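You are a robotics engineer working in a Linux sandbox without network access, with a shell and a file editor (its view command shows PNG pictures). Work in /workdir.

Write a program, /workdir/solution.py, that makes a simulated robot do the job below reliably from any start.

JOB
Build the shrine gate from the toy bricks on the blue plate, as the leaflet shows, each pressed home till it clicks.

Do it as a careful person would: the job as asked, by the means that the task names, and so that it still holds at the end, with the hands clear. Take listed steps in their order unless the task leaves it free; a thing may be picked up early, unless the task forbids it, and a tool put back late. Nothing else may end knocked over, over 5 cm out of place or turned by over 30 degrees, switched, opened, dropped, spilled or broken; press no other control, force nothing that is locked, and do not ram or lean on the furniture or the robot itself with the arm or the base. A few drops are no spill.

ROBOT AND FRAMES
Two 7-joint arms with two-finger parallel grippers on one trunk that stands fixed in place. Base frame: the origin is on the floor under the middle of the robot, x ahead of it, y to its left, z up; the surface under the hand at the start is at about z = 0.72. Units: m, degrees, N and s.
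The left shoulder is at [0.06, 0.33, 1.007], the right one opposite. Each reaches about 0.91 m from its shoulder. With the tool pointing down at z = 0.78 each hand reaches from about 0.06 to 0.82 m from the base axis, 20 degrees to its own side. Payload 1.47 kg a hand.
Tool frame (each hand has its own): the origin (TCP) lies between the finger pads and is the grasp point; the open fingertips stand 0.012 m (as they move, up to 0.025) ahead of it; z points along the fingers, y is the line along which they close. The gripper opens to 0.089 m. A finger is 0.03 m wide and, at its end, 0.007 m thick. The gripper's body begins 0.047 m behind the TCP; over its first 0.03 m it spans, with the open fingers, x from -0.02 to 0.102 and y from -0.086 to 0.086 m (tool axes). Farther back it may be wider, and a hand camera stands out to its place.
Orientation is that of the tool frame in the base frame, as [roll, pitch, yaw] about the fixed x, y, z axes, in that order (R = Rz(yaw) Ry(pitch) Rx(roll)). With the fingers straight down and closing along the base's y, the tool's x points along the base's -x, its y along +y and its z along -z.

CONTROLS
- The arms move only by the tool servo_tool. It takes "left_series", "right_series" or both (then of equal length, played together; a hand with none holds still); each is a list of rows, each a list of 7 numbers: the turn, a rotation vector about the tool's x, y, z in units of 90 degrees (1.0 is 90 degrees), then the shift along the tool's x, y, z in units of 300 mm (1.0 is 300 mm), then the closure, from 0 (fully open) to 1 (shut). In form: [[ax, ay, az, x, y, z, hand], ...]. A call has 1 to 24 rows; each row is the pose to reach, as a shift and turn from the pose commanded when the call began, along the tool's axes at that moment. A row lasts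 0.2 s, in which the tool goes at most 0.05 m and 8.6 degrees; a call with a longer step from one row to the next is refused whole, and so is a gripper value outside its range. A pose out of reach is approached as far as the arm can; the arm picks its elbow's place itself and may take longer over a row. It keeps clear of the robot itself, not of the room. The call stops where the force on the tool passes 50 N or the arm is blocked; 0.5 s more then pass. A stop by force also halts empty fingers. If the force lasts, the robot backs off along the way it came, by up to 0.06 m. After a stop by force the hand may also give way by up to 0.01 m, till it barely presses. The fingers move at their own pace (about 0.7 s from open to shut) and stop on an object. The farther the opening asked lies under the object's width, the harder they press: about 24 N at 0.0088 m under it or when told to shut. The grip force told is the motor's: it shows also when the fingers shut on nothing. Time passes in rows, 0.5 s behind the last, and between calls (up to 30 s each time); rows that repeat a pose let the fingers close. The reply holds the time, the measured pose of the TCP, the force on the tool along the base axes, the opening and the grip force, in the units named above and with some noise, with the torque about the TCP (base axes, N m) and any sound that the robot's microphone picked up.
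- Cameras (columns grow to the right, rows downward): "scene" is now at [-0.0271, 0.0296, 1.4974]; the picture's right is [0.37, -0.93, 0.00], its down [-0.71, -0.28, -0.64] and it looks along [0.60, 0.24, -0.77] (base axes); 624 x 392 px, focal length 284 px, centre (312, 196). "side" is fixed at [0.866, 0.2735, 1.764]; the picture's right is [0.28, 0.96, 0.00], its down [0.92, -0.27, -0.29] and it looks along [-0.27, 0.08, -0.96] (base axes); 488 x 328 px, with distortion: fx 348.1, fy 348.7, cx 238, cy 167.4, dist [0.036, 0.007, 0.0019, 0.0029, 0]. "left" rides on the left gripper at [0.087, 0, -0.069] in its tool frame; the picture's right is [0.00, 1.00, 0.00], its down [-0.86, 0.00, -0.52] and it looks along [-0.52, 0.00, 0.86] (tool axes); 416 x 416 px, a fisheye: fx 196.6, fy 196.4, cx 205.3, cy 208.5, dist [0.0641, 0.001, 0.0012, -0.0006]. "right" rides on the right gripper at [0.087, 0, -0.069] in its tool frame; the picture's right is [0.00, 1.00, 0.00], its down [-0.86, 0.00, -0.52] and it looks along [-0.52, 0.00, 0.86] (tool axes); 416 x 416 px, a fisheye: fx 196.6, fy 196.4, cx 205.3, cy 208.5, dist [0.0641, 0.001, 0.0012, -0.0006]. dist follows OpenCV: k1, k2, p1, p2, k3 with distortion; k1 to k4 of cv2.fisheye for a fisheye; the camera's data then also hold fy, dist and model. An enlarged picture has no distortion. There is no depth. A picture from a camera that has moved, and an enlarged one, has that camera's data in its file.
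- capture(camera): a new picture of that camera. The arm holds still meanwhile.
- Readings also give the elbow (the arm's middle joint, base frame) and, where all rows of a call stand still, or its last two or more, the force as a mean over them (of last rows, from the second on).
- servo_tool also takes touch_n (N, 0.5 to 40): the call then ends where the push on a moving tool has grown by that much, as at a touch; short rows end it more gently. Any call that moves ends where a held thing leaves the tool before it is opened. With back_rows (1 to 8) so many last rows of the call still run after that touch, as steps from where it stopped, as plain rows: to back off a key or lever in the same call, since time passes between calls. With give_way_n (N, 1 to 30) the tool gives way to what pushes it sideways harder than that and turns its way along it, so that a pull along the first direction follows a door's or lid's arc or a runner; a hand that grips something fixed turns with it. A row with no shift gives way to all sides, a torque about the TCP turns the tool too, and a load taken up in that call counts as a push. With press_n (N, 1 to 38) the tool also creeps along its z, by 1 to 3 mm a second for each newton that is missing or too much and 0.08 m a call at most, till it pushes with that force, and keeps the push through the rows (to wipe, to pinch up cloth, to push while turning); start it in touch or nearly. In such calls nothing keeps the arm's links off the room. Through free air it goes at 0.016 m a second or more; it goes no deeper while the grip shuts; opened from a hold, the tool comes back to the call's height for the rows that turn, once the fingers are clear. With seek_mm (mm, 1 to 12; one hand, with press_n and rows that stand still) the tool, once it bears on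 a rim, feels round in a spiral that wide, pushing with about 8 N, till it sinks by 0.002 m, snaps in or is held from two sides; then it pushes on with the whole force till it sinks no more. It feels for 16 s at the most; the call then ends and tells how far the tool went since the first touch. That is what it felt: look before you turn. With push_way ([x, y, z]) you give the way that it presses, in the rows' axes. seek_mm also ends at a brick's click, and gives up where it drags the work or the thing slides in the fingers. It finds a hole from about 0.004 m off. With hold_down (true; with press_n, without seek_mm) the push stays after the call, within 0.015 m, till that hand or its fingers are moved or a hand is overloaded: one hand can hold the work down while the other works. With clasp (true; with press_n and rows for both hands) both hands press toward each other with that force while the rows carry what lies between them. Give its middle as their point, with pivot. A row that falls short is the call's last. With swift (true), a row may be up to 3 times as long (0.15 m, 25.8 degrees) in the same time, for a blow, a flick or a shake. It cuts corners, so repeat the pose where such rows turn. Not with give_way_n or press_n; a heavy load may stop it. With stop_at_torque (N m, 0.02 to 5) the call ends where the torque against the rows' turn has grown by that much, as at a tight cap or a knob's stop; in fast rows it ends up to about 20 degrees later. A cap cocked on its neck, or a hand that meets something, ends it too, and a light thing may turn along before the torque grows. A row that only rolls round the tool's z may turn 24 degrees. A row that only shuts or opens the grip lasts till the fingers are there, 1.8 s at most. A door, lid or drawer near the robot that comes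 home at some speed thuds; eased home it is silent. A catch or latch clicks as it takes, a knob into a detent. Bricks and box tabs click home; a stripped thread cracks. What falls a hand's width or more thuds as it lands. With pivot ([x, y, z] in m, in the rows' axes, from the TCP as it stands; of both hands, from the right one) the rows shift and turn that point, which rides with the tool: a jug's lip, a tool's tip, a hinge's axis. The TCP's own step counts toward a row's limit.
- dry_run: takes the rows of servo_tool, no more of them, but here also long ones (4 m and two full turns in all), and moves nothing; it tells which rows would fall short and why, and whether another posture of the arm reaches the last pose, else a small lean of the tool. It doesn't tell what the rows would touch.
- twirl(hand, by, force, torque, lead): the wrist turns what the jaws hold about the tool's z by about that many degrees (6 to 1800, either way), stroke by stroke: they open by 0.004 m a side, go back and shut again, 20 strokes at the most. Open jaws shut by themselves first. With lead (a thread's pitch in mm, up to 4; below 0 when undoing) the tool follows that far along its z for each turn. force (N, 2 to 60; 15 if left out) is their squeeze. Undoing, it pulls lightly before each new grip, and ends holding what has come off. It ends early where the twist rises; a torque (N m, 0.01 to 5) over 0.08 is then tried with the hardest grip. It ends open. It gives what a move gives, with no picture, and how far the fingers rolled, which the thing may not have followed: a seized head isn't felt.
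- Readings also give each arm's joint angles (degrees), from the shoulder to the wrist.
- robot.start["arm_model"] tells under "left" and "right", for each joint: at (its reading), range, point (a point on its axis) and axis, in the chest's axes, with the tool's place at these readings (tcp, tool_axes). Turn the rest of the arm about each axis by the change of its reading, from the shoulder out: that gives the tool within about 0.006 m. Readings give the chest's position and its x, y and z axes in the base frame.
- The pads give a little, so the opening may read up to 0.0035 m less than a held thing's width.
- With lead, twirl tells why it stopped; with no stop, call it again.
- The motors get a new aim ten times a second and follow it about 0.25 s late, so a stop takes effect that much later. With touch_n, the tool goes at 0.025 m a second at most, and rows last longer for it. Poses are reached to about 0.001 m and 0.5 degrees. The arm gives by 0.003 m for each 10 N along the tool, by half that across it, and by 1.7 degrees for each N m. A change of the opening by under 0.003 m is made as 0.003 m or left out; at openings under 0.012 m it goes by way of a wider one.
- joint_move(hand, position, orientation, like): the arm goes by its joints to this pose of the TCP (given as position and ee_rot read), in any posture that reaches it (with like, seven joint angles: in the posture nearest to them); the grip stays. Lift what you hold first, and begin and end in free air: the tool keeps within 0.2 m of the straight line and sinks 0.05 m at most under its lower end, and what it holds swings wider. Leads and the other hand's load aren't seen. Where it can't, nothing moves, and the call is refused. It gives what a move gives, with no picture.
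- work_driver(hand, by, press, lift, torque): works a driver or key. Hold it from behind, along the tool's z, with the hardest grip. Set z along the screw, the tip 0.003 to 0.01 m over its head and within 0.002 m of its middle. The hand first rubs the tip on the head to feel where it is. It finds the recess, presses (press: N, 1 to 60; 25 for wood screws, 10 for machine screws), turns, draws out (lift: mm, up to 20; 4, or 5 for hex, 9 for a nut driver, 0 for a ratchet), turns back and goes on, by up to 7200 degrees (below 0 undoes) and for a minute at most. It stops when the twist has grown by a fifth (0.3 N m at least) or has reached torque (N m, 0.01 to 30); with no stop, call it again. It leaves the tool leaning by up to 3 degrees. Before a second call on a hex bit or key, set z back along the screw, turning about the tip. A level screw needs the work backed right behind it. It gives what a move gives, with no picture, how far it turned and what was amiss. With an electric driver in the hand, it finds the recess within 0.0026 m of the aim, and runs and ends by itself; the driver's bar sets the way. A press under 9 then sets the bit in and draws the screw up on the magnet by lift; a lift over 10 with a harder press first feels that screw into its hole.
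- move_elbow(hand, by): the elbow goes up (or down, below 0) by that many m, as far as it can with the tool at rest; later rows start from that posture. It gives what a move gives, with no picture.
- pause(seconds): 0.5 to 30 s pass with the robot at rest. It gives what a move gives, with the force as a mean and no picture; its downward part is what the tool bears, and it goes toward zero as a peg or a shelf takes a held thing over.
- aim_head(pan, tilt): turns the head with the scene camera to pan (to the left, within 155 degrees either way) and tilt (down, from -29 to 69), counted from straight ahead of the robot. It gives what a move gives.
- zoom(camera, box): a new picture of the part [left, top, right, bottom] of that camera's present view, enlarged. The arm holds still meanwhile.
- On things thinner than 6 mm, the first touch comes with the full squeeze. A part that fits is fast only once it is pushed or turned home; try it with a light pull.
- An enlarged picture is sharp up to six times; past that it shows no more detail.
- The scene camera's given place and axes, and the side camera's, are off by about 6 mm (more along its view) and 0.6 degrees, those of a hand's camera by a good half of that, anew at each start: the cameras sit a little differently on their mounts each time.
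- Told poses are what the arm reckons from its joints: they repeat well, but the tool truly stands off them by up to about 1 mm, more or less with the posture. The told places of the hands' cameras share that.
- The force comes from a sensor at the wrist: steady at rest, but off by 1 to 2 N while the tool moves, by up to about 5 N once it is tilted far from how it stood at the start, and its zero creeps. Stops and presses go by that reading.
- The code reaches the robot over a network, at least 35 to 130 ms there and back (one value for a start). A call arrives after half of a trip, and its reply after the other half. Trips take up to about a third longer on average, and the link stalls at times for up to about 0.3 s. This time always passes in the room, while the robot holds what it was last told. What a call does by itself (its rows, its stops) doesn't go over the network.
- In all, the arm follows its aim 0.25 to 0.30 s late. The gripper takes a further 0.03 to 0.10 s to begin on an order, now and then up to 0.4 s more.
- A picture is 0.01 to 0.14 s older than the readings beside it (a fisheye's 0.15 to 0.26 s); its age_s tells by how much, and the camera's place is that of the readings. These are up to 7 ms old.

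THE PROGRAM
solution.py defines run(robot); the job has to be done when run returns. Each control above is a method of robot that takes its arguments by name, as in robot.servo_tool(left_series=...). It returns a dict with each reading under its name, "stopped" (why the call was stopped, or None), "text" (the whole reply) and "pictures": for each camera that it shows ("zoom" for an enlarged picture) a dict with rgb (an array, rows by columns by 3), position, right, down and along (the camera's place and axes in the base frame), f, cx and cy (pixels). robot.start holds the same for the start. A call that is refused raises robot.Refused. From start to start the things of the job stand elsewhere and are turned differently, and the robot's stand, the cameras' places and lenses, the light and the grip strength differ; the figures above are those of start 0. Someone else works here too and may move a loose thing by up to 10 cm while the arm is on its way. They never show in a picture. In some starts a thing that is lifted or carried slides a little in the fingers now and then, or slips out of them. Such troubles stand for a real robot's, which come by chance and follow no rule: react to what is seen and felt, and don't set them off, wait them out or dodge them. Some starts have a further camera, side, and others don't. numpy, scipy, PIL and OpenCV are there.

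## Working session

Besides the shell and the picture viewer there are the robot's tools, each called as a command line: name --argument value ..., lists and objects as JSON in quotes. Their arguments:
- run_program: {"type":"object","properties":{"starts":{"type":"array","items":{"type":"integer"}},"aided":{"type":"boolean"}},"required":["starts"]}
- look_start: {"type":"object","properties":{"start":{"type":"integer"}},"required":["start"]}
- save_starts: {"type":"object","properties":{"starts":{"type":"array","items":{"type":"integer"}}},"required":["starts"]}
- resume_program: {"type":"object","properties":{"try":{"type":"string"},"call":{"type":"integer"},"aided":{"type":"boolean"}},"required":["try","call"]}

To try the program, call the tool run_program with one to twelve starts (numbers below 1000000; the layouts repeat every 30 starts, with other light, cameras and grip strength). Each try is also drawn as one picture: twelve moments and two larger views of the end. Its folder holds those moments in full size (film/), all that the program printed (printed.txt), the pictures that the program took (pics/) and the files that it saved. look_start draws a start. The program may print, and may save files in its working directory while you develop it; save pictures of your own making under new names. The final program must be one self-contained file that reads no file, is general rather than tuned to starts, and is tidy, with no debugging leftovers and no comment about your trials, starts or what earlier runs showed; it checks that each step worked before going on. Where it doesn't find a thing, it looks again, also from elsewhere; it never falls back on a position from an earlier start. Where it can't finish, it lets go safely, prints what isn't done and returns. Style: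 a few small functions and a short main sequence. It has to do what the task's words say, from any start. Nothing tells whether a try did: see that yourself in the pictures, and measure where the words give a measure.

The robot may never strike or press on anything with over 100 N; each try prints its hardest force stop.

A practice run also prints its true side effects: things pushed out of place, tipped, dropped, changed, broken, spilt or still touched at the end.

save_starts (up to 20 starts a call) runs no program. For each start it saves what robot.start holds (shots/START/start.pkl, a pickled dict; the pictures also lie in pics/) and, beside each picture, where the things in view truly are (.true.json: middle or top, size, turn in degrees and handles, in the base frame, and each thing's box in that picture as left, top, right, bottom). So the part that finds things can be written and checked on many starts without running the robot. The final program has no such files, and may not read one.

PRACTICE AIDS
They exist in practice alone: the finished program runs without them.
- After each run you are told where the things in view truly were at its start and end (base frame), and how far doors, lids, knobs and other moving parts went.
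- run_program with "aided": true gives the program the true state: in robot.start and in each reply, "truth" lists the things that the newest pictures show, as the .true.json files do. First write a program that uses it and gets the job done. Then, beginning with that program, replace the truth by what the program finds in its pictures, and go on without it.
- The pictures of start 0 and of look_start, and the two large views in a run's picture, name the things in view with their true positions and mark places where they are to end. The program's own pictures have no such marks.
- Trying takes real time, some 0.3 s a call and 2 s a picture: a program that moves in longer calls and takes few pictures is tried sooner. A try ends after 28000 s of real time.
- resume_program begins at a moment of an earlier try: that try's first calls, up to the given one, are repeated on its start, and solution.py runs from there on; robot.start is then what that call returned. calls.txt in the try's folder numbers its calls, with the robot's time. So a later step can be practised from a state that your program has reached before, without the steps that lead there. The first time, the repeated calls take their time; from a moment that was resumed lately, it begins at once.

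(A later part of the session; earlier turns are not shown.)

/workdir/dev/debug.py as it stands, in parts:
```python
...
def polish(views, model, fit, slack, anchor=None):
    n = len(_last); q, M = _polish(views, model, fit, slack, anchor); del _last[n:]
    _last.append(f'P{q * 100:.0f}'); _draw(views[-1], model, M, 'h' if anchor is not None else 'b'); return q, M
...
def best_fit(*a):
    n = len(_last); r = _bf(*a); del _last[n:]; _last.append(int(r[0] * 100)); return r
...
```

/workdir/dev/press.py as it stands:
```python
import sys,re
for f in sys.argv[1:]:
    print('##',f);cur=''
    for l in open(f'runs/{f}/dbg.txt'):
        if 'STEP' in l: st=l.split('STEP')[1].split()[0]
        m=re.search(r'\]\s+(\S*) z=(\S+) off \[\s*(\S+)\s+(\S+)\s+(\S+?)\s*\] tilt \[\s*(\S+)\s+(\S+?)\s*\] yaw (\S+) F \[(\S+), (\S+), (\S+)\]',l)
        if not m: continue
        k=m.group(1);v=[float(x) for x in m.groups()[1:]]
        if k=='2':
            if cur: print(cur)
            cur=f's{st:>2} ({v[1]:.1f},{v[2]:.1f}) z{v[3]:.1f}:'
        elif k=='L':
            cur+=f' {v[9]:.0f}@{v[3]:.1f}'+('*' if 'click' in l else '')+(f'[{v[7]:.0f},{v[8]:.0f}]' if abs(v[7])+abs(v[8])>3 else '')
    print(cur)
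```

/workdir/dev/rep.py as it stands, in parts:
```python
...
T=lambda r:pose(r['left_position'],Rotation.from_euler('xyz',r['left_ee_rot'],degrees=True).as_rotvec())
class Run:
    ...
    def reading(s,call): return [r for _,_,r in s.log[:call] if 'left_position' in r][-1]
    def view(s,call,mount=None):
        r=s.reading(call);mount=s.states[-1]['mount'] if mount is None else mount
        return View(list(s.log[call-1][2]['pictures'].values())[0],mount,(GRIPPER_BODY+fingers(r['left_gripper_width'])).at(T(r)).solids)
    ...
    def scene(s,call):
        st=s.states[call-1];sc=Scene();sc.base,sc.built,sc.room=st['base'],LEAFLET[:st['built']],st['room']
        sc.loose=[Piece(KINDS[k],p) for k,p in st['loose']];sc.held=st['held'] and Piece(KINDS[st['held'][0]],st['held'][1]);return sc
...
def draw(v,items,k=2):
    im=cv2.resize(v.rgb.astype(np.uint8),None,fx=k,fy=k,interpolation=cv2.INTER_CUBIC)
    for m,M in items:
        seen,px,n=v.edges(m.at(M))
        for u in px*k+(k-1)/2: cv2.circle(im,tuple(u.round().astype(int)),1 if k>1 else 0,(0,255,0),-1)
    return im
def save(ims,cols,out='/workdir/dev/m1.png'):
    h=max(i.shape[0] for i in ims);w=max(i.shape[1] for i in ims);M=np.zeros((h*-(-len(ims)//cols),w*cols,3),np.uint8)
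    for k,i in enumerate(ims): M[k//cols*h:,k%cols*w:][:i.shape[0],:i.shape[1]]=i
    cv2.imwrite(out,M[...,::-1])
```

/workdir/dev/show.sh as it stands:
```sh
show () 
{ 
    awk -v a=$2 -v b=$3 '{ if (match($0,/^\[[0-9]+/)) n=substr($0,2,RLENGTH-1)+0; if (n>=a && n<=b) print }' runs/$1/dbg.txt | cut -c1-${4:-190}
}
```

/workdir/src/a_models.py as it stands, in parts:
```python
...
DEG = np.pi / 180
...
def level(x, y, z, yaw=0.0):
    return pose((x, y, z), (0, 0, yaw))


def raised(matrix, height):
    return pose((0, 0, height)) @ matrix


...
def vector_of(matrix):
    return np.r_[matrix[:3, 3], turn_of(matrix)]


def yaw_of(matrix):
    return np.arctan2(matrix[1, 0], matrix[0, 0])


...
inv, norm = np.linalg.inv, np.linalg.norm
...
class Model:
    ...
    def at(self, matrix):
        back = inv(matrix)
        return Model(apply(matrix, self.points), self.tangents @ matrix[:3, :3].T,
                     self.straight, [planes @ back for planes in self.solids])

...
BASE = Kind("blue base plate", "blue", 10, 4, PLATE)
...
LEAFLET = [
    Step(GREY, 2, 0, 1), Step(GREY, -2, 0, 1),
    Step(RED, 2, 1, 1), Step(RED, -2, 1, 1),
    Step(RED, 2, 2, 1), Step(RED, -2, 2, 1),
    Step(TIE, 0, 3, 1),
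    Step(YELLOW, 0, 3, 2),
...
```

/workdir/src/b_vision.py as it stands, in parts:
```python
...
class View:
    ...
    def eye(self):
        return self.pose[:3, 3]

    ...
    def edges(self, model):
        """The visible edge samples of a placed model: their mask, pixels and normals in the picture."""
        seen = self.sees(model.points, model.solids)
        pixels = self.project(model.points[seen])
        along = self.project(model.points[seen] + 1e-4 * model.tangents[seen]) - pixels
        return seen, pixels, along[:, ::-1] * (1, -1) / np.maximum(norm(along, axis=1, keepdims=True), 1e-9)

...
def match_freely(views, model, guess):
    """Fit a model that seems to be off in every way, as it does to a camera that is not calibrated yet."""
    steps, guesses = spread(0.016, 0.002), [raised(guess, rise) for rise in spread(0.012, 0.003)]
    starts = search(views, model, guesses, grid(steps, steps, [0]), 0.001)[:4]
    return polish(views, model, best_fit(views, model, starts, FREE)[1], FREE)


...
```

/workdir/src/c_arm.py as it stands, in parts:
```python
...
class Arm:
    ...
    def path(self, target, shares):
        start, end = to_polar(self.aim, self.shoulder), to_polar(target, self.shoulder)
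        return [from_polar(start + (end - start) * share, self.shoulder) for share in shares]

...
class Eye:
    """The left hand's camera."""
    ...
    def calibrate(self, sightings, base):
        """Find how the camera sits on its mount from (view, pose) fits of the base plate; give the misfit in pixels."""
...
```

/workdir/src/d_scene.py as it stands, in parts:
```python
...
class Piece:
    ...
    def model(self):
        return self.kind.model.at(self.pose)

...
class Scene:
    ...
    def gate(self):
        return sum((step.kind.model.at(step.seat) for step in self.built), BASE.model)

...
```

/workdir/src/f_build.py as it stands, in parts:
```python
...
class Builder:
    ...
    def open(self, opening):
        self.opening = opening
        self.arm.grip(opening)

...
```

```bash
cd /workdir; . dev/show.sh; show 025_start107 270 332 200; show 025_start114 68 78
```

```text
[270 464s] sight held [1.12 0.16 0.   0.   0.13 0.03] base [0.08 0.01 0.   0.   0.   0.09] [72, 'P73', 84, 'P85'] cpu 2.1
[272 470s]     2 z=0.8249 off [-0.31 -0.06  3.19] tilt [-0.18 -0.  ] yaw -0.2 F [-0.3, -0.3, 0.4] w 0.0317  the force on the tool 
[273 471s]     L z=0.8246 off [-0.23  0.03  2.9 ] tilt [0.02 0.2 ] yaw 0.0 F [0.3, -0.5, 5.1] w 0.0317  
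[274 472s]     L z=0.8244 off [-0.08 -0.12  2.7 ] tilt [0.12 0.3 ] yaw 0.0 F [-0.9, -0.9, 10.1] w 0.0317  
[275 473s]     L z=0.8218 off [-0.23  0.03  0.1 ] tilt [0.22 0.2 ] yaw 0.0 F [1.7, -0.2, 11.3] w 0.0317  click
[276 474s]     L z=0.8219 off [-0.34  0.08  0.2 ] tilt [0.22 0.1 ] yaw 0.0 F [-0.8, 0.0, 0.4] w 0.0317  
[276 474s] press_on True [] cpu 0.0
[277 475s]      z=0.8219  F [-0.2, -0.2, 0.0] w 0.0425  
[278 476s] ==== STEP 9 red 2x2 brick
[278 476s] PICK red2x2brick(0.552,0.352,103) polar [486.14   1.02 759.29 -73.53  28.81 -12.99] open 0.042
[279 507s]      z=0.8668  F [-0.6, -0.2, -0.3] w 0.0425  
[285 521s]     4 z=0.7596  F [0.4, -1.4, -0.3] w 0.0425  
[286 522s]      z=0.7613  F [0.1, -1.5, 3.7] w 0.0  
[286 522s] pick FAILED the red 2x2 brick is not in the fingers [77, 'P78']
Setback: the red 2x2 brick is not in the fingers.
  recover at 286 step 9
[290 532s]      z=1.0708  F [0.2, -0.3, -0.3] w 0.0889  
[298 541s] find_base [630.03 362.32 720.  ] 88.2 [72] cpu 6.0
[298 541s] find_pieces black2x3slope(0.806,0.486,103) red2x2brick(0.555,0.368,131) black2x3slope(0.703,0.207,-90) black2x4brick(0.637,0.220,102) red2x8brick(0.793,0.142,71) [35, 75, 48, 70, 73, 67, 74
[298 541s] ==== STEP 9 red 2x2 brick
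[298 541s] PICK red2x2brick(0.555,0.368,131) polar [491.86   3.36 763.   -49.96  21.5  -10.81] open 0.042
[299 572s]      z=1.0697  F [-0.1, -0.5, -0.1] w 0.0421  
[305 583s]     4 z=0.7630  F [0.3, -1.1, -0.2] w 0.0421  
[306 584s]      z=0.7626  F [0.1, -0.9, 0.0] w 0.0  
[306 584s] pick FAILED the red 2x2 brick is not in the fingers [90, 'P90']
Setback: the red 2x2 brick is not in the fingers.
  recover at 306 step 9
[310 594s]      z=1.0304  F [0.1, -0.7, 0.0] w 0.0889  
[318 601s] find_base [629.97 362.29 720.  ] 88.2 [74] cpu 5.9
[318 601s] find_pieces black2x3slope(0.703,0.207,-89) black2x3slope(0.806,0.486,103) red2x2brick(0.582,0.408,92) red2x8brick(0.793,0.142,71) black2x4brick(0.636,0.220,102) [45, 73, 48, 73, 72, 66, 77,
[318 601s] ==== STEP 9 red 2x2 brick
[318 601s] PICK red2x2brick(0.582,0.408,92) polar [526.29   9.36 761.41  -6.25 -20.43  -2.59] open 0.042
[319 633s]      z=1.0293  F [0.0, -0.6, -0.2] w 0.0428  
[325 644s]     4 z=0.7614  F [-0.8, -0.2, -0.2] w 0.0425  
[326 646s]      z=0.7660  F [-0.6, 1.5, 7.0] w 0.0  
[326 646s] pick FAILED the red 2x2 brick is not in the fingers [79, 'P80']
Setback: the red 2x2 brick is not in the fingers.
  recover at 326 step 9
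[327 647s]      z=0.7971  F [-0.7, -0.1, -0.7] w 0.0  the held thing left t 
Setback: the left arm did not get where it should.
  recover at 327 step 9
[331 655s]      z=1.0301  F [0.1, -1.0, 0.0] w 0.0889  
[68 138s] ==== STEP 1 grey 2x2 brick
[68 138s] PICK grey2x2brick(0.742,-0.010,89) polar [756.57 -26.67 749.05  25.27   8.54 -18.09] open 0.042
[69 140s]      z=0.8030  F [0.2, -0.1, 0.0] w 0.0424  
[73 148s]     4 z=0.7494  F [0.9, -0.1, 0.4] w 0.0424  
[74 150s]      z=0.7493  F [0.8, 0.1, 2.3] w 0.0315  
[75 151s] pick w 0.0315 [86, 'P86'] cpu 0.5
[76 153s]      z=0.7915  F [0.8, 0.1, 0.4] w 0.0  the held thing left t 
[76 153s] put_down FAILED the left arm did not get where it should []
Setback: the left arm did not get where it should.
  recover at 76 step 1
[78 159s]      z=1.0691  F [0.5, 0.0, 0.1] w 0.0888  
```

```bash
cd /workdir; python3 dev/press.py 025_start104 025_start109 | cut -c1-110; for s in 104 109 108; do grep feel_height runs/025_start$s/dbg.txt | awk '{printf "%s ",$5}'; echo; grep -h "calibrate" runs/025_start$s/dbg.txt|cut -c1-120; done
```

```text
## 025_start104
 4@4.2
s 0 (-0.2,-0.3) z3.4: 4@3.3 8@2.9 10@0.2* 0@0.3 5@4.2
s 1 (-0.0,-0.1) z3.2: 5@3.1 10@2.9 11@-0.1* 1@-0.0 5@4.5
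s 2 (0.3,-0.6) z3.3: 5@3.1 9@2.8 10@0.1* 1@0.1 6@4.3
s 3 (0.5,0.3) z3.8: 5@3.6 10@3.0 12@0.1* 0@0.2 4@4.4
s 4 (-0.1,0.2) z3.0: 5@2.8 9@2.5 10@0.1* -1@1.2 5@3.9
s 5 (0.2,0.7) z4.6: 5@4.6 10@4.6 15@4.6 0@4.6
s 5 (0.5,0.1) z2.9: 5@2.8 10@2.4 11@-0.2* 0@-0.2 4@4.8
s 6 (0.3,-0.2) z3.8: 5@3.6 9@3.1 15@3.0 20@2.5 22@-0.1* 0@0.2 5@4.4
s 7 (0.2,0.2) z4.4: 5@4.4 9@4.4 16@4.4 0@4.3
s 7 (0.3,0.5) z4.1: 5@4.0 9@4.0 16@4.0 0@4.2
s 7 (1.0,-0.7) z4.2: 4@4.4 9@4.4 14@4.4 -0@4.4
s 7 (-0.8,-0.6) z3.8: 3@3.1 9@2.7 10@-0.2* 0@-0.2 4@4.0
s 8 (0.0,0.1) z3.7: 4@3.3 8@2.9 10@-0.0* 0@-0.0 6@4.1
s 9 (0.2,0.3) z4.4: 3@2.9 10@2.5 12@0.2* 1@0.3 4@4.7
s10 (0.1,-0.2) z3.8: 5@3.5 9@3.3 14@3.1 20@2.9[-2,1] 25@2.8 29@2.6[-2,1] 1@2.8 5@4.8
s11 (0.1,-0.1) z4.3: 5@4.2 9@4.0 15@3.9 1@4.2
s11 (-0.3,-0.8) z4.3: 5@4.0 10@4.0 14@4.0 1@3.8
s11 (0.7,0.0) z4.6: 5@4.5 9@4.2 15@4.2 1@4.5
s11 (-0.8,-0.5) z4.1: 5@4.1 9@4.1 14@4.1 0@4.1
s11 (1.1,-0.5) z4.0: 5@4.1 9@4.0 13@3.9 1@4.1
s11 (-1.6,-0.3) z3.5: 5@3.4 9@3.2 14@3.0 20@2.7 22@0.0* 1@0.1 6@4.8
s12 (0.1,0.4) z4.2: 4@4.2 9@4.2 13@4.2 1@4.2
s12 (0.4,-0.1) z4.2: 5@4.1 9@4.2 14@4.1 1@4.3
s12 (0.9,-0.5) z4.2: 5@4.3 8@4.2 13@4.2 1@4.2
s12 (-1.3,0.3) z3.3: 4@2.9 9@2.7 10@0.0 19@-0.3 23@-0.5* 0@-0.2 5@4.0
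s13 (0.1,0.2) z3.4: 5@3.3 9@2.4 12@0.0* 1@0.0
## 025_start109
 6@4.8
s 0 (0.0,-0.1) z3.6: 5@3.4 9@2.2 13@0.2* 0@0.2 6@5.3
s 1 (0.1,0.8) z4.2: 5@4.2 11@4.2 18@4.2 0@4.3
s 1 (-0.3,0.3) z4.2: 5@4.3 11@4.2 17@4.2 0@4.2
s 1 (0.4,-0.1) z4.1: 6@4.1 11@4.1 18@4.0 1@4.2
s 1 (-0.3,0.2) z4.1: 5@4.2 11@4.0 16@4.0 0@4.1
s 1 (1.1,0.2) z4.2: 5@4.2 11@4.2 19@4.1 1@4.3
s 1 (-1.8,0.3) z3.9: 4@3.0 11@2.3 13@-0.1 24@-0.4 28@-0.9* 1@-0.6 5@4.5
s 2 (0.2,0.1) z3.4: 5@3.3 8@1.2 15@0.1* 1@0.2 5@4.9
s 3 (0.1,0.3) z4.5: 5@4.5 11@4.5 18@4.4 1@4.5
s 3 (-0.8,0.6) z3.3: 5@3.1 11@2.5 11@-0.1* 0@-0.1 6@4.5
s 4 (-0.3,-0.1) z4.1: 6@4.1 11@4.0 17@3.9 1@4.1
s 4 (-0.2,-0.6) z4.5: 5@4.4 11@4.4 17@4.3 1@4.4
s 4 (-0.8,-0.7) z4.2: 5@4.2 11@4.1 17@4.1 1@4.3
s 4 (0.4,-0.0) z3.2: 5@3.0 10@2.3 12@-0.2* 1@-0.1 6@3.9
s 5 (0.4,0.3) z3.3: 5@3.2 10@2.6 13@-0.1* 0@-0.0 6@4.8
s 6 (0.1,-0.0) z4.6: 4@3.4 11@3.1 18@2.6[-3,-1] 20@0.0 28@-0.3*[-3,-1] 1@0.1 6@4.9
s 7 (-0.1,-0.0) z4.2: 6@4.2 11@4.1 17@4.1 1@4.3
s 7 (-0.2,-0.2) z4.2: 6@4.1 10@4.1 17@4.0 0@4.1
s 7 (-1.1,-0.3) z4.4: 5@4.4 11@4.3 17@4.3 0@4.4
s 7 (0.5,-0.4) z3.1: 5@2.9 10@2.6 11@-0.2*[3,-1] 0@-0.1 4@4.0
s 8 (-0.1,-0.1) z3.5: 5@3.2 11@2.7 12@0.1* 1@0.1 6@4.8
s 9 (-0.2,0.2) z3.5: 5@3.3 10@2.8 13@-0.0* 1@-0.0 5@4.4
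s10 (0.5,-0.0) z4.3: 5@3.6 11@3.3 18@3.1[-3,-1] 23@2.8[-3,-1] 29@2.6[-4,-1] 35@2.3[-4,-1] 1@2.6 5@4.8
s11 (-0.3,0.2) z4.4: 6@4.3 10@4.1 17@4.0 1@4.4
s11 (0.1,0.2) z4.3: 6@4.1 11@3.9 15@3.9 1@4.3
s11 (-0.8,-0.2) z4.2: 6@4.1 11@3.9 15@3.7 22@3.5 27@3.4[-3,-1] 32@3.3 1@3.4 5@4.7
s11 (0.1,-0.7) z4.9: 5@4.6 10@4.5 17@4.2 1@4.6
s11 (0.1,-0.2) z4.2: 5@4.0 10@3.9 17@3.8 1@4.1
s11 (-0.7,-0.1) z4.3: 5@4.2 10@4.0 17@3.8 22@3.8[-2,-1] 27@3.7 32@3.6[-3,-1] 1@3.7 5@4.9
s12 (-0.2,0.0) z3.6: 5@2.8 11@2.4 13@-0.5* 1@-0.4 5@4.7
s13 (-0.2,0.4) z3.6: 6@3.3 10@2.7 13@0.2* 1@0.3
0.04 -0.04 0.34 0.10 0.20 -0.30 0.62 0.22 -0.23 -0.07 0.48 0.60 0.58 -0.17 
[22 47s] calibrate rms 0.19 [ 0.19 -0.83  1.28 -0.23  0.26  0.27] [] cpu 0.0
0.56 1.14 0.29 0.70 0.32 -0.34 0.57 0.71 -0.16 0.58 0.21 0.61 0.48 0.71 0.54 
[22 48s] calibrate rms 0.56 [-2.44 -1.4  -2.75  0.04 -0.06  0.35] [] cpu 0.1
0.09 -0.09 -0.34 -0.23 -0.00 0.12 -0.02 -0.50 -0.15 -0.13 -0.05 0.16 0.02 0.11 
[22 45s] calibrate rms 0.17 [ 0.04 -2.38 -0.62  0.   -0.21  0.04] [] cpu 0.0
```

```bash
cd /workdir; grep -E "sight|STEP" runs/025_start104/dbg.txt | sed -n '20,62p' | cut -c1-150; ls runs/025_start104/ov_* | sed -n '55,75p' | xargs -n1 basename | tr '\n' ' '
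```

```text
[179 310s] ==== STEP 6 red 2x8 plate
[190 332s] sight held [ 0.06 -0.45  0.88  0.   -0.52  0.25] base [ 0.45 -0.47  0.    0.    0.    0.13] [91, 'P91', 94, 'P94', 39, 43, 47, 46] cpu 1.7
[197 343s] sight held [-0.17 -0.27 -0.    0.   -0.21  0.  ] base [-0.15 -0.28  0.    0.    0.   -0.07] [84, 'P85', 89, 'P89'] cpu 3.2
[207 359s] ==== STEP 7 yellow 2x2 brick
[219 379s] sight held [-0.46 -0.05  0.58 -0.    0.16  0.15] base [ 0.14 -0.2   0.    0.    0.   -0.04] [79, 'P80', 86, 'P86', 65, 64, 37, 36] cpu 1.7
[226 390s] sight held [-0.35 -0.23 -0.   -0.   -0.23 -0.01] base [-0.08  0.19  0.    0.    0.   -0.04] [84, 'P85', 69, 'P70'] cpu 2.7
[235 402s] sight held [-0.02  0.04 -0.   -0.    0.06  0.09] base [0.16 0.16 0.   0.   0.   0.01] [88, 'P88', 75, 'P76'] cpu 2.0
[244 413s] sight held [ 0.26  0.05 -0.   -0.   -0.    0.03] base [-0.09  0.04  0.    0.    0.    0.02] [86, 'P87', 74, 'P75'] cpu 1.7
[253 424s] sight held [-0.33  0.1  -0.   -0.   -0.05 -0.07] base [ 0.11 -0.02  0.    0.    0.    0.03] [81, 'P81', 71, 'P71'] cpu 2.6
[261 436s] ==== STEP 8 red 2x2 brick
[272 453s] sight held [-0.22 -0.18  0.72 -0.   -0.15  0.19] base [ 0.27 -0.78  0.    0.    0.   -0.16] [76, 'P78', 80, 'P80', 45, 47, 42, 39] cpu 1.3
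[279 464s] sight held [-0.13 -0.2  -0.   -0.   -0.09  0.02] base [-0.3   0.37  0.    0.    0.   -0.1 ] [83, 'P84', 66, 'P67'] cpu 1.8
[287 475s] ==== STEP 9 red 2x2 brick
[316 524s] sight held [-1.1  -0.51 -0.13  0.   -0.1   0.06] base [ 1.13 -0.88  0.    0.    0.    0.05] [74, 'P75', 86, 'P87', 54, 52, 41, 41] cpu 1.3
[323 535s] sight held [ 0.28 -0.29 -0.    0.   -0.15 -0.05] base [-0.23 -0.2   0.    0.    0.    0.06] [77, 'P77', 77, 'P78'] cpu 1.8
[331 546s] ==== STEP 10 red 2x8 brick
[343 563s] sight held [ 0.21 -0.95 -0.68  0.   -0.11  0.32] base [-0.53 -0.06  0.    0.    0.   -0.08] [89, 'P90', 92, 'P92', 43, 42, 47, 45] cpu 1.7
[350 574s] sight held [-0.23  0.24 -0.01  0.   -0.39 -0.1 ] base [-0.44  0.25  0.    0.    0.    0.  ] [79, 'P79', 90, 'P91'] cpu 2.3
[373 606s] ==== STEP 11 black 2x4 brick
[385 628s] sight held [-0.34 -0.33  0.1  -0.   -0.09  0.32] base [-0.13 -0.24  0.    0.    0.    0.38] [83, 'P84', 81, 'P81', 48, 57, 32, 30] cpu 1.6
[392 639s] sight held [-0.43  0.15 -0.   -0.   -0.3  -0.04] base [-0.17  0.07  0.    0.    0.   -0.  ] [77, 'P78', 66, 'P67'] cpu 2.1
[401 650s] sight held [ 0.16  0.03 -0.   -0.   -0.04 -0.06] base [ 0.33 -0.19  0.    0.    0.   -0.04] [79, 'P80', 55, 'P69'] cpu 2.0
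[410 661s] sight held [ 0.15  0.13 -0.   -0.01 -0.06 -0.  ] base [-0.05  0.36  0.    0.    0.   -0.12] [81, 'P82', 54, 'P58'] cpu 2.4
[419 672s] sight held [-0.03 -0.13 -0.   -0.   -0.   -0.01] base [-0.21 -0.32  0.    0.    0.    0.11] [79, 'P79', 58, 'P68'] cpu 2.3
[428 683s] sight held [ 0.   -0.14 -0.   -0.    0.05 -0.02] base [ 0.01  1.35  0.    0.    0.   -0.89] [84, 'P85', 56, 'P59'] cpu 2.0
[437 694s] sight held [-0.04  0.06 -0.   -0.   -0.23  0.05] base [-0.11  0.15  0.    0.    0.   -0.01] [82, 'P82', 63, 'P64'] cpu 2.1
[447 708s] ==== STEP 12 black 2x3 slope
[460 736s] sight held [ 0.18 -0.1   0.42 -0.   -0.06  0.1 ] base [-0.73 -0.53  0.    0.    0.   -0.35] [62, 'P63', 69, 'P70', 39, 37, 36, 39] cpu 1.4
[467 746s] sight held [-0.26 -0.28 -0.    0.   -0.47 -0.2 ] base [-0.02  0.09  0.    0.    0.    0.06] [65, 'P66', 58, 'P60'] cpu 2.7
[476 758s] sight held [-0.03  0.09 -0.   -0.    0.1   0.05] base [-0.19  0.28  0.    0.    0.   -0.17] [66, 'P66', 62, 'P64'] cpu 2.1
[485 769s] sight held [ 0.06 -0.03 -0.    0.   -0.48 -0.12] base [ 0.06 -0.34  0.    0.    0.    0.22] [63, 'P63', 61, 'P62'] cpu 3.1
[494 781s] sight held [-0.35  0.33 -0.   -0.   -0.14  0.08] base [-0.25  0.17  0.    0.    0.   -0.18] [61, 'P61', 61, 'P63'] cpu 2.5
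[504 795s] ==== STEP 13 black 2x3 slope
[530 839s] sight held [-1.07 -0.62 -0.03 -0.    0.26  0.13] base [ 0.7  -0.67  0.    0.    0.   -0.24] [70, 'P71', 76, 'P77', 40, 39, 36, 34] cpu 1.5
[537 850s] sight held [-0.31 -0.03 -0.    0.    0.26  0.02] base [0.3  0.17 0.   0.   0.   0.17] [72, 'P73', 76, 'P77'] cpu 2.2
ov_292_b.jpg ov_308_b.jpg ov_316_b.jpg ov_316_h.jpg ov_323_b.jpg ov_323_h.jpg ov_335_b.jpg ov_343_b.jpg ov_343_h.jpg ov_350_b.jpg ov_350_h.jpg ov_378_b.jpg ov_385_b.jpg ov_385_h.jpg ov_392_b.jpg ov_392_h.jpg ov_401_b.jpg ov_401_h.jpg ov_410_b.jpg ov_410_h.jpg ov_419_b.jpg 
```

```bash
cd /workdir; python3 - <<'E'
import sys;sys.path.insert(0,'dev')
from rep import *
ims=[]
for name,calls in (('025_start104',(226,392,467)),('025_start109',())):
    R=Run(name)
    for c in calls:
        sc=R.scene(c+1);v=R.view(c);tool=T(R.reading(c));v.blockers+=sc.held.model.at(tool).solids
        a=draw(v,[(sc.gate,sc.base)],1);v=R.view(c)
        seen,px,n=v.edges(sc.held.model.at(tool))
        for u in px: cv2.circle(a,tuple(u.round().astype(int)),0,(0,255,255),-1)
        ims.append(a);print(v.rgb.shape)
ims+=[R.view(c).rgb.astype(np.uint8) for R in [Run('025_start104')] for c in (226,392,467)]
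save([cv2.resize(i,None,fx=1.3,fy=1.3,interpolation=cv2.INTER_NEAREST) for i in ims],3)
E
```

```text
(416, 416, 3)
(416, 416, 3)
(416, 416, 3)
```

View /workdir/dev/m1.png

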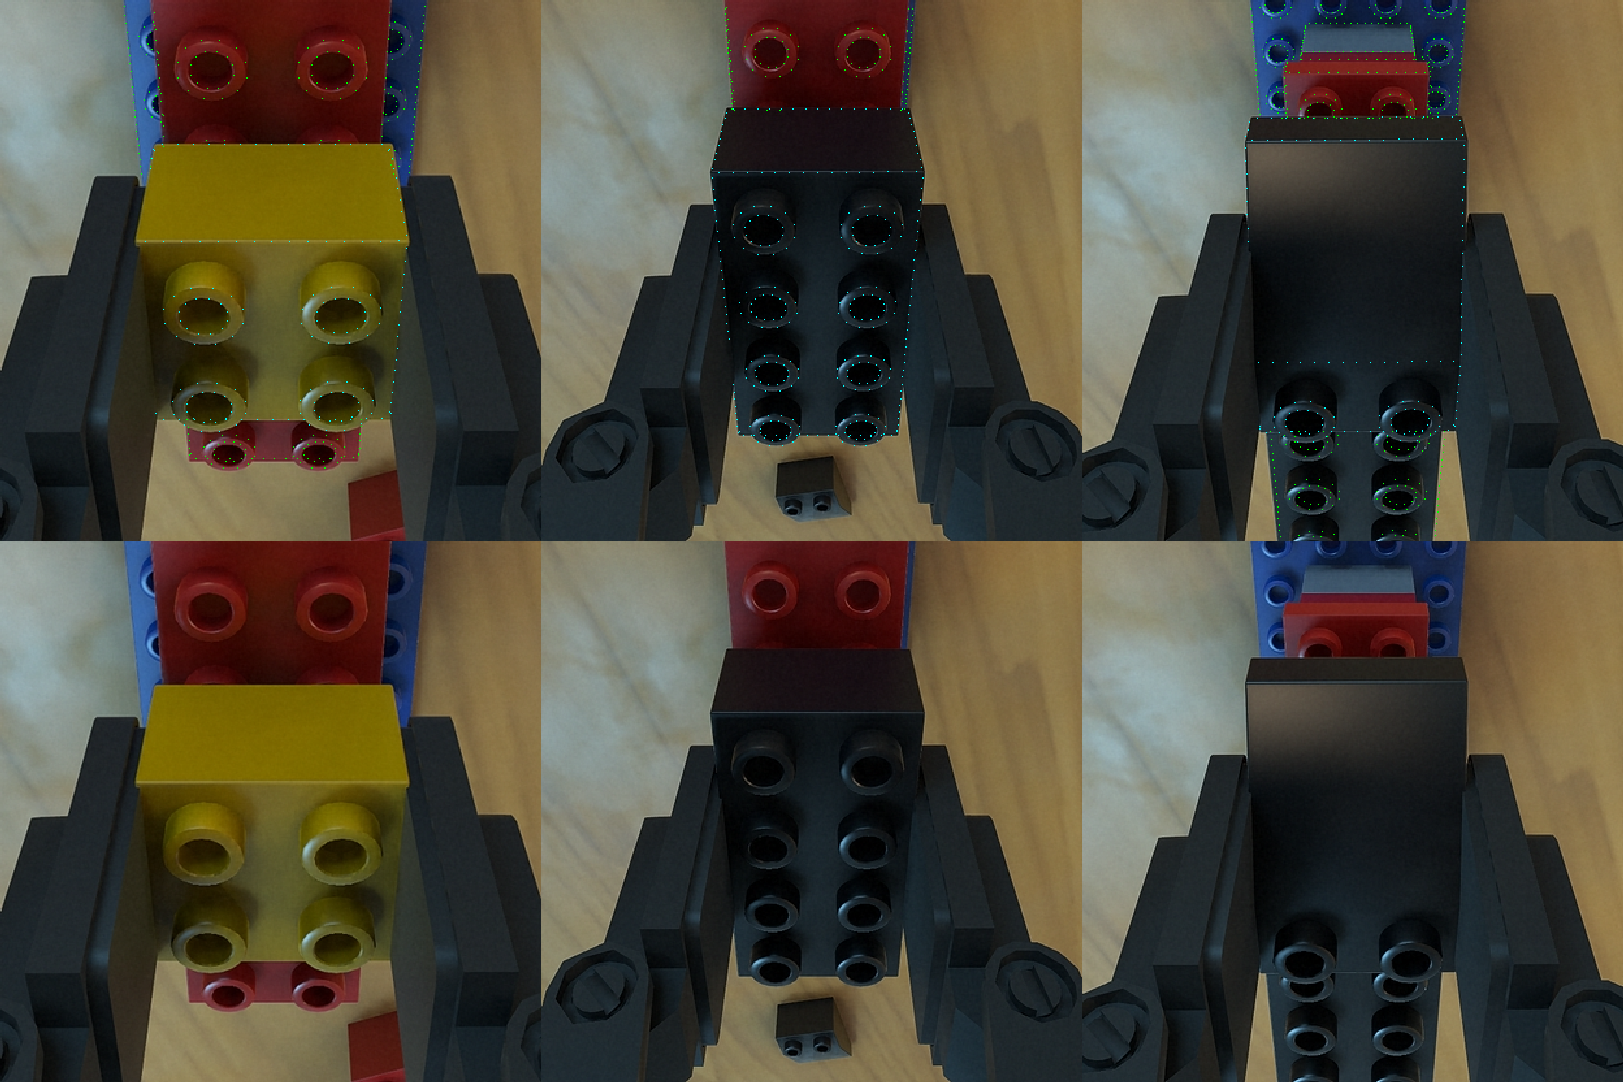

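```bash
cd /workdir; cat > dev/t28.py <<'E'
from rep import *
import glob,os
from multiprocessing import Pool
def methods(views,sc,step,tool):
    out={}
    model=sc.held.model;seatp=(sc.base@step.seat)[:3,3]
    out['old']=(sc.base,sc.held.pose)
    for nm,slack in (('z',(0.01,0.01,0.002,0.003*DEG,0.003*DEG,10*DEG)),('6',(0.01,0.01,0.002,0.4*DEG,0.4*DEG,10*DEG))):
        vs=[copy.copy(v) for v in views]
        for v in vs: v.blockers=v.blockers+model.at(tool).solids
        q,fit=best_fit(vs,sc.gate.at(inv(step.seat)),[raised(sc.base@step.seat,h) for h in (0,-.001,.001)],slack,sc.base@step.seat)
        lev=level(*fit[:2,3],seatp[2],yaw_of(fit));C=lev@inv(fit)
        vs=[copy.copy(v) for v in views]
        for v in vs: v.pose=C@v.pose
        sl=(0.004,0.001,0.00001,0.03*DEG,0.4*DEG,0.3*DEG)
        qh,found=polish(vs,model,tool,sl,tool)
        out[nm]=(lev@inv(step.seat),inv(tool)@found@sc.held.pose,vector_of(inv(tool)@C@tool)*U,(fit[2,3]-seatp[2])*1e3,q,qh)
    return out
import copy
def f(name):
    R=Run(name);rows=[]
    for i,(n,k,r) in enumerate(R.log):
        st=R.states[i]
        if k.get('touch_n')==2 and st and st['held'] and R.log[i-2][0]=='zoom':
            sc=R.scene(i+1);step=LEAFLET[st['built']];views=[R.view(i-2),R.view(i-1)];tool=T(R.reading(i-1))
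            j=i+1;prof=[]
            while R.log[j][0]=='servo_tool' and len(R.log[j][1]['left_series'])==2 and not R.log[j][1].get('touch_n') and len(prof)<7:
                prof.append((R.log[j][2]['left_force'][2],(T(R.log[j][2])@sc.held.pose)[2,3]*1e3-(sc.base@step.seat)[2,3]*1e3));j+=1
                if prof[-1][0]<2.5 and len(prof)>1: break
            tt=T(R.log[i+1][2]);res={}
            for nm,(b,h,*rest) in methods(views,sc,step,tool).items():
                d=(tt@h)[:3,3]-(b@step.seat)[:3,3];res[nm]=(d@tt[:3,:2]*1e3,*rest)
            rows.append((name,st['built'],i,prof,res))
    return rows
if __name__=='__main__':
    names=[os.path.basename(d) for a in sys.argv[1:] for d in sorted(glob.glob('/workdir/runs/'+a))]
    with Pool(2) as p: rows=sum(p.map(f,names,1),[])
    pickle.dump(rows,open('/tmp/t28.pkl','wb'))
E
time python3 dev/t28.py '024_*' '025_*'; cat > dev/t28b.py <<'E'
import pickle,numpy as np
np.set_printoptions(precision=2,suppress=True,linewidth=200)
rows=pickle.load(open('/tmp/t28.pkl','rb'));keys=list(rows[0][4])
for name in sorted({r[0] for r in rows}):
    rr=[r for r in rows if r[0]==name]
    print(name,*[f"{k}: dz {np.mean([r[4][k][2] for r in rr]):.2f}+-{np.std([r[4][k][2] for r in rr]):.2f} rot {np.mean([r[4][k][1][3:5] for r in rr],0)} dx {np.mean([r[4][k][0]-r[4]['old'][0] for r in rr],0)} sd {np.std([r[4][k][0]-r[4]['old'][0] for r in rr],0)} |" for k in keys[1:]])
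miss=np.array([r[3][min(1,len(r[3])-1)][1]>3.65 and min(p[1] for p in r[3])>2 for r in rows])
for k in keys:
    d=np.array([np.linalg.norm(r[4][k][0]) for r in rows])
    print(k,'miss',np.sort(d[miss]).round(1),'\n   hit pct',np.percentile(d[~miss],[50,75,90,95,100]),'auc',(d[miss][:,None]>d[~miss]).mean())
E
python3 dev/t28b.py
```

```text
024_start10 z: dz 0.08+-0.26 rot [-0.  0.] dx [ 0.06 -0.  ] sd [0.21 0.02] | 6: dz 0.02+-0.23 rot [-0.03 -0.01] dx [ 0.02 -0.03] sd [0.18 0.16] |
024_start11 z: dz 0.07+-0.26 rot [-0. -0.] dx [ 0.03 -0.  ] sd [0.19 0.01] | 6: dz -0.07+-0.39 rot [-0.04 -0.11] dx [-0.   -0.05] sd [0.33 0.19] |
024_start13 z: dz -0.08+-0.21 rot [0. 0.] dx [-0.09 -0.  ] sd [0.15 0.01] | 6: dz -0.05+-0.21 rot [0.01 0.01] dx [-0.03 -0.  ] sd [0.21 0.15] |
025_start104 z: dz 0.74+-0.33 rot [ 0. -0.] dx [0.53 0.07] sd [0.39 0.12] | 6: dz 0.61+-0.24 rot [ 0.27 -0.09] dx [0.48 0.37] sd [0.35 0.46] |
025_start105 z: dz 0.14+-0.17 rot [0. 0.] dx [0.05 0.  ] sd [0.14 0.01] | 6: dz 0.14+-0.14 rot [0.02 0.02] dx [0.05 0.03] sd [0.15 0.08] |
025_start106 z: dz 0.20+-0.33 rot [ 0. -0.] dx [0.13 0.01] sd [0.14 0.05] | 6: dz 0.21+-0.27 rot [ 0.07 -0.05] dx [0.18 0.08] sd [0.14 0.18] |
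025_start107 z: dz 0.22+-0.27 rot [ 0. -0.] dx [0.11 0.  ] sd [0.17 0.01] | 6: dz 0.20+-0.27 rot [ 0.08 -0.02] dx [0.11 0.08] sd [0.18 0.08] |
025_start108 z: dz 0.38+-0.15 rot [-0. -0.] dx [ 0.23 -0.  ] sd [0.15 0.02] | 6: dz 0.31+-0.22 rot [-0.04 -0.05] dx [ 0.2  -0.04] sd [0.15 0.08] |
025_start109 z: dz 0.91+-0.13 rot [-0. -0.] dx [ 0.69 -0.04] sd [0.19 0.07] | 6: dz 0.80+-0.21 rot [-0.03 -0.05] dx [ 0.66 -0.08] sd [0.19 0.17] |
025_start110 z: dz 0.20+-0.21 rot [0. 0.] dx [ 0.09 -0.  ] sd [0.13 0.02] | 6: dz 0.24+-0.20 rot [0.04 0.09] dx [0.11 0.03] sd [0.17 0.1 ] |
025_start111 z: dz 0.29+-0.18 rot [-0.  0.] dx [ 0.14 -0.  ] sd [0.09 0.04] | 6: dz 0.41+-0.17 rot [-0.11  0.04] dx [ 0.22 -0.15] sd [0.15 0.16] |
025_start112 z: dz 0.24+-0.25 rot [-0.  0.] dx [ 0.12 -0.  ] sd [0.15 0.03] | 6: dz 0.28+-0.22 rot [-0.19  0.06] dx [ 0.14 -0.2 ] sd [0.13 0.14] |
025_start114 z: dz 0.17+-0.19 rot [-0.  0.] dx [0.11 0.  ] sd [0.16 0.01] | 6: dz 0.15+-0.17 rot [-0.07  0.04] dx [ 0.08 -0.07] sd [0.13 0.1 ] |
old miss [0.1 0.2 0.2 0.2 0.3 0.3 0.3 0.3 0.3 0.4 0.4 0.4 0.4 0.4 0.4 0.4 0.4 0.4 0.4 0.4 0.5 0.5 0.5 0.5 0.5 0.5 0.5 0.5 0.6 0.7 0.7 0.7 0.8 0.8 0.8 0.8 0.9 0.9 0.9 1.  1.1 1.3] 
   hit pct [0.33 0.46 0.64 0.77 1.64] auc 0.7041396103896104
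z miss [0.3 0.3 0.3 0.4 0.4 0.4 0.5 0.5 0.5 0.5 0.6 0.6 0.7 0.7 0.7 0.7 0.8 0.8 0.8 0.8 0.9 0.9 1.  1.  1.  1.1 1.1 1.1 1.1 1.2 1.2 1.3 1.3 1.3 1.3 1.6 1.6 1.7 1.7 1.8 1.9 2.1] 
   hit pct [0.36 0.51 0.72 0.79 1.14] auc 0.873241341991342
6 miss [0.3 0.4 0.4 0.5 0.5 0.5 0.5 0.5 0.5 0.6 0.6 0.6 0.7 0.7 0.8 0.9 0.9 0.9 0.9 1.  1.  1.  1.1 1.1 1.1 1.1 1.1 1.2 1.3 1.3 1.3 1.4 1.6 1.6 1.6 1.6 1.7 1.8 1.8 2.  2.  2.4] 
   hit pct [0.4  0.58 0.73 0.86 1.3 ] auc 0.8733766233766234
real	3m11.960s
user	5m50.117s
sys	0m4.341s
```

```bash
cd /workdir; head -12 runs/025_start109/dbg.txt | cut -c1-330; cat > dev/t29.py <<'E'
from rep import *
for name in sys.argv[1:]:
    R=Run(name);zs=[i+1 for i,(n,k,r) in enumerate(R.log[:24]) if n=='zoom'][:5];base=R.states[zs[3]-1]['base']
    fits=[(v,*match_freely([v],BASE.model,base)) for v in [R.view(c,np.eye(4)) for c in zs]]
    for v,q,fit in fits: print('  ',round(q,2),vector_of(inv(base)@fit)*U)
    e=Eye.__new__(Eye)
    for skip in (None,0,1,2,3,4):
        rms=e.calibrate([(v,f) for k,(v,q,f) in enumerate(fits) if k!=skip],base);print(skip,round(rms,2),vector_of(e.mount)*U)
    save([draw(v,[(BASE.model,fit)],1) for v,q,fit in fits],3)
E
python3 dev/t29.py 025_start104 025_start109
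```

```text
[13 23s] find_base [637.02 322.56 720.  ] 92.2 [43] cpu 7.7
[22 48s] calibrate rms 0.56 [-2.44 -1.4  -2.75  0.04 -0.06  0.35] [] cpu 0.1
[22 48s] find_base [639.77 325.07 720.  ] 91.7 [49] cpu 7.6
[22 48s] find_pieces grey2x2brick(0.650,0.568,-159) black2x3slope(0.741,0.587,97) black2x3slope(0.585,0.093,-63) red2x2brick(0.502,0.198,170) red2x2brick(0.636,0.494,161) red2x2brick(0.734,0.414,58) red2x2brick(0.550,0.618,109) yellow2x2brick(0.565,0.477,89) red2x8brick(0.752,0.142,52) black2x4brick(0.553,0.273,87) grey2x2brick(
[22 48s] trace_of red [0.56 0.39 0.75] [] cpu 1.3
[31 86s] trace_of red [0.55 0.39 0.75] [] cpu 1.6
fallen 31 red2x2brick(0.553,0.407,z0.719,up[ 0.07 -0.19  0.98]) 44
[31 86s] add_fallen True 44 [] cpu 94.0
[31 86s] trace_of red [0.55 0.36 0.74] [] cpu 1.4
[40 125s] trace_of red [0.55 0.36 0.74] [] cpu 2.1
fallen 40 red2x2brick(0.551,0.360,-97) 61
[40 125s] add_fallen True 61 [] cpu 112.8
   0.83 [ 0.49  0.62  0.25 -0.17 -0.64  0.02]
   0.9 [-0.35 -0.32  1.53 -1.14 -0.67 -0.03]
   0.92 [-0.67 -0.38  2.05 -0.27 -0.36 -0.03]
   0.93 [-2.8  -1.36  1.38 -0.54 -0.19 -0.08]
   0.91 [-2.3   1.4   1.4   0.05 -0.21 -0.08]
None 0.19 [ 0.19 -0.83  1.28 -0.23  0.26  0.27]
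0 0.14 [ 0.4  -0.91  1.45 -0.23  0.21  0.25]
1 0.2 [ 0.19 -0.7   1.27 -0.2   0.26  0.27]
2 0.14 [-0.02 -0.9   1.39 -0.24  0.32  0.26]
3 0.19 [ 0.46 -0.82  1.04 -0.21  0.23  0.25]
4 0.19 [ 0.52 -0.37  1.43 -0.2   0.2   0.23]
   0.6 [ 1.11 -3.34 -2.32 -0.42  0.9  -0.01]
   0.81 [ 0.01 -0.14 -1.35 -0.67 -0.06  0.08]
   0.6 [ 0.12  1.79 -2.04  0.17 -0.46 -0.11]
   0.92 [ 4.05  0.04 -0.82 -0.45  0.07 -0.15]
   0.89 [-1.1  -4.41 -1.07 -0.33 -0.18 -0.08]
None 0.56 [-2.44 -1.4  -2.75  0.04 -0.06  0.35]
0 0.37 [-1.95 -1.12 -2.43  0.14 -0.17  0.16]
1 0.57 [-2.4  -1.86 -2.75 -0.08 -0.07  0.35]
2 0.42 [-2.95 -1.29 -2.38  0.1   0.06  0.48]
3 0.51 [-3.51 -2.74 -3.05 -0.23 -0.01  0.29]
4 0.52 [-0.47 -2.45 -2.52 -0.26 -0.25  0.37]
```

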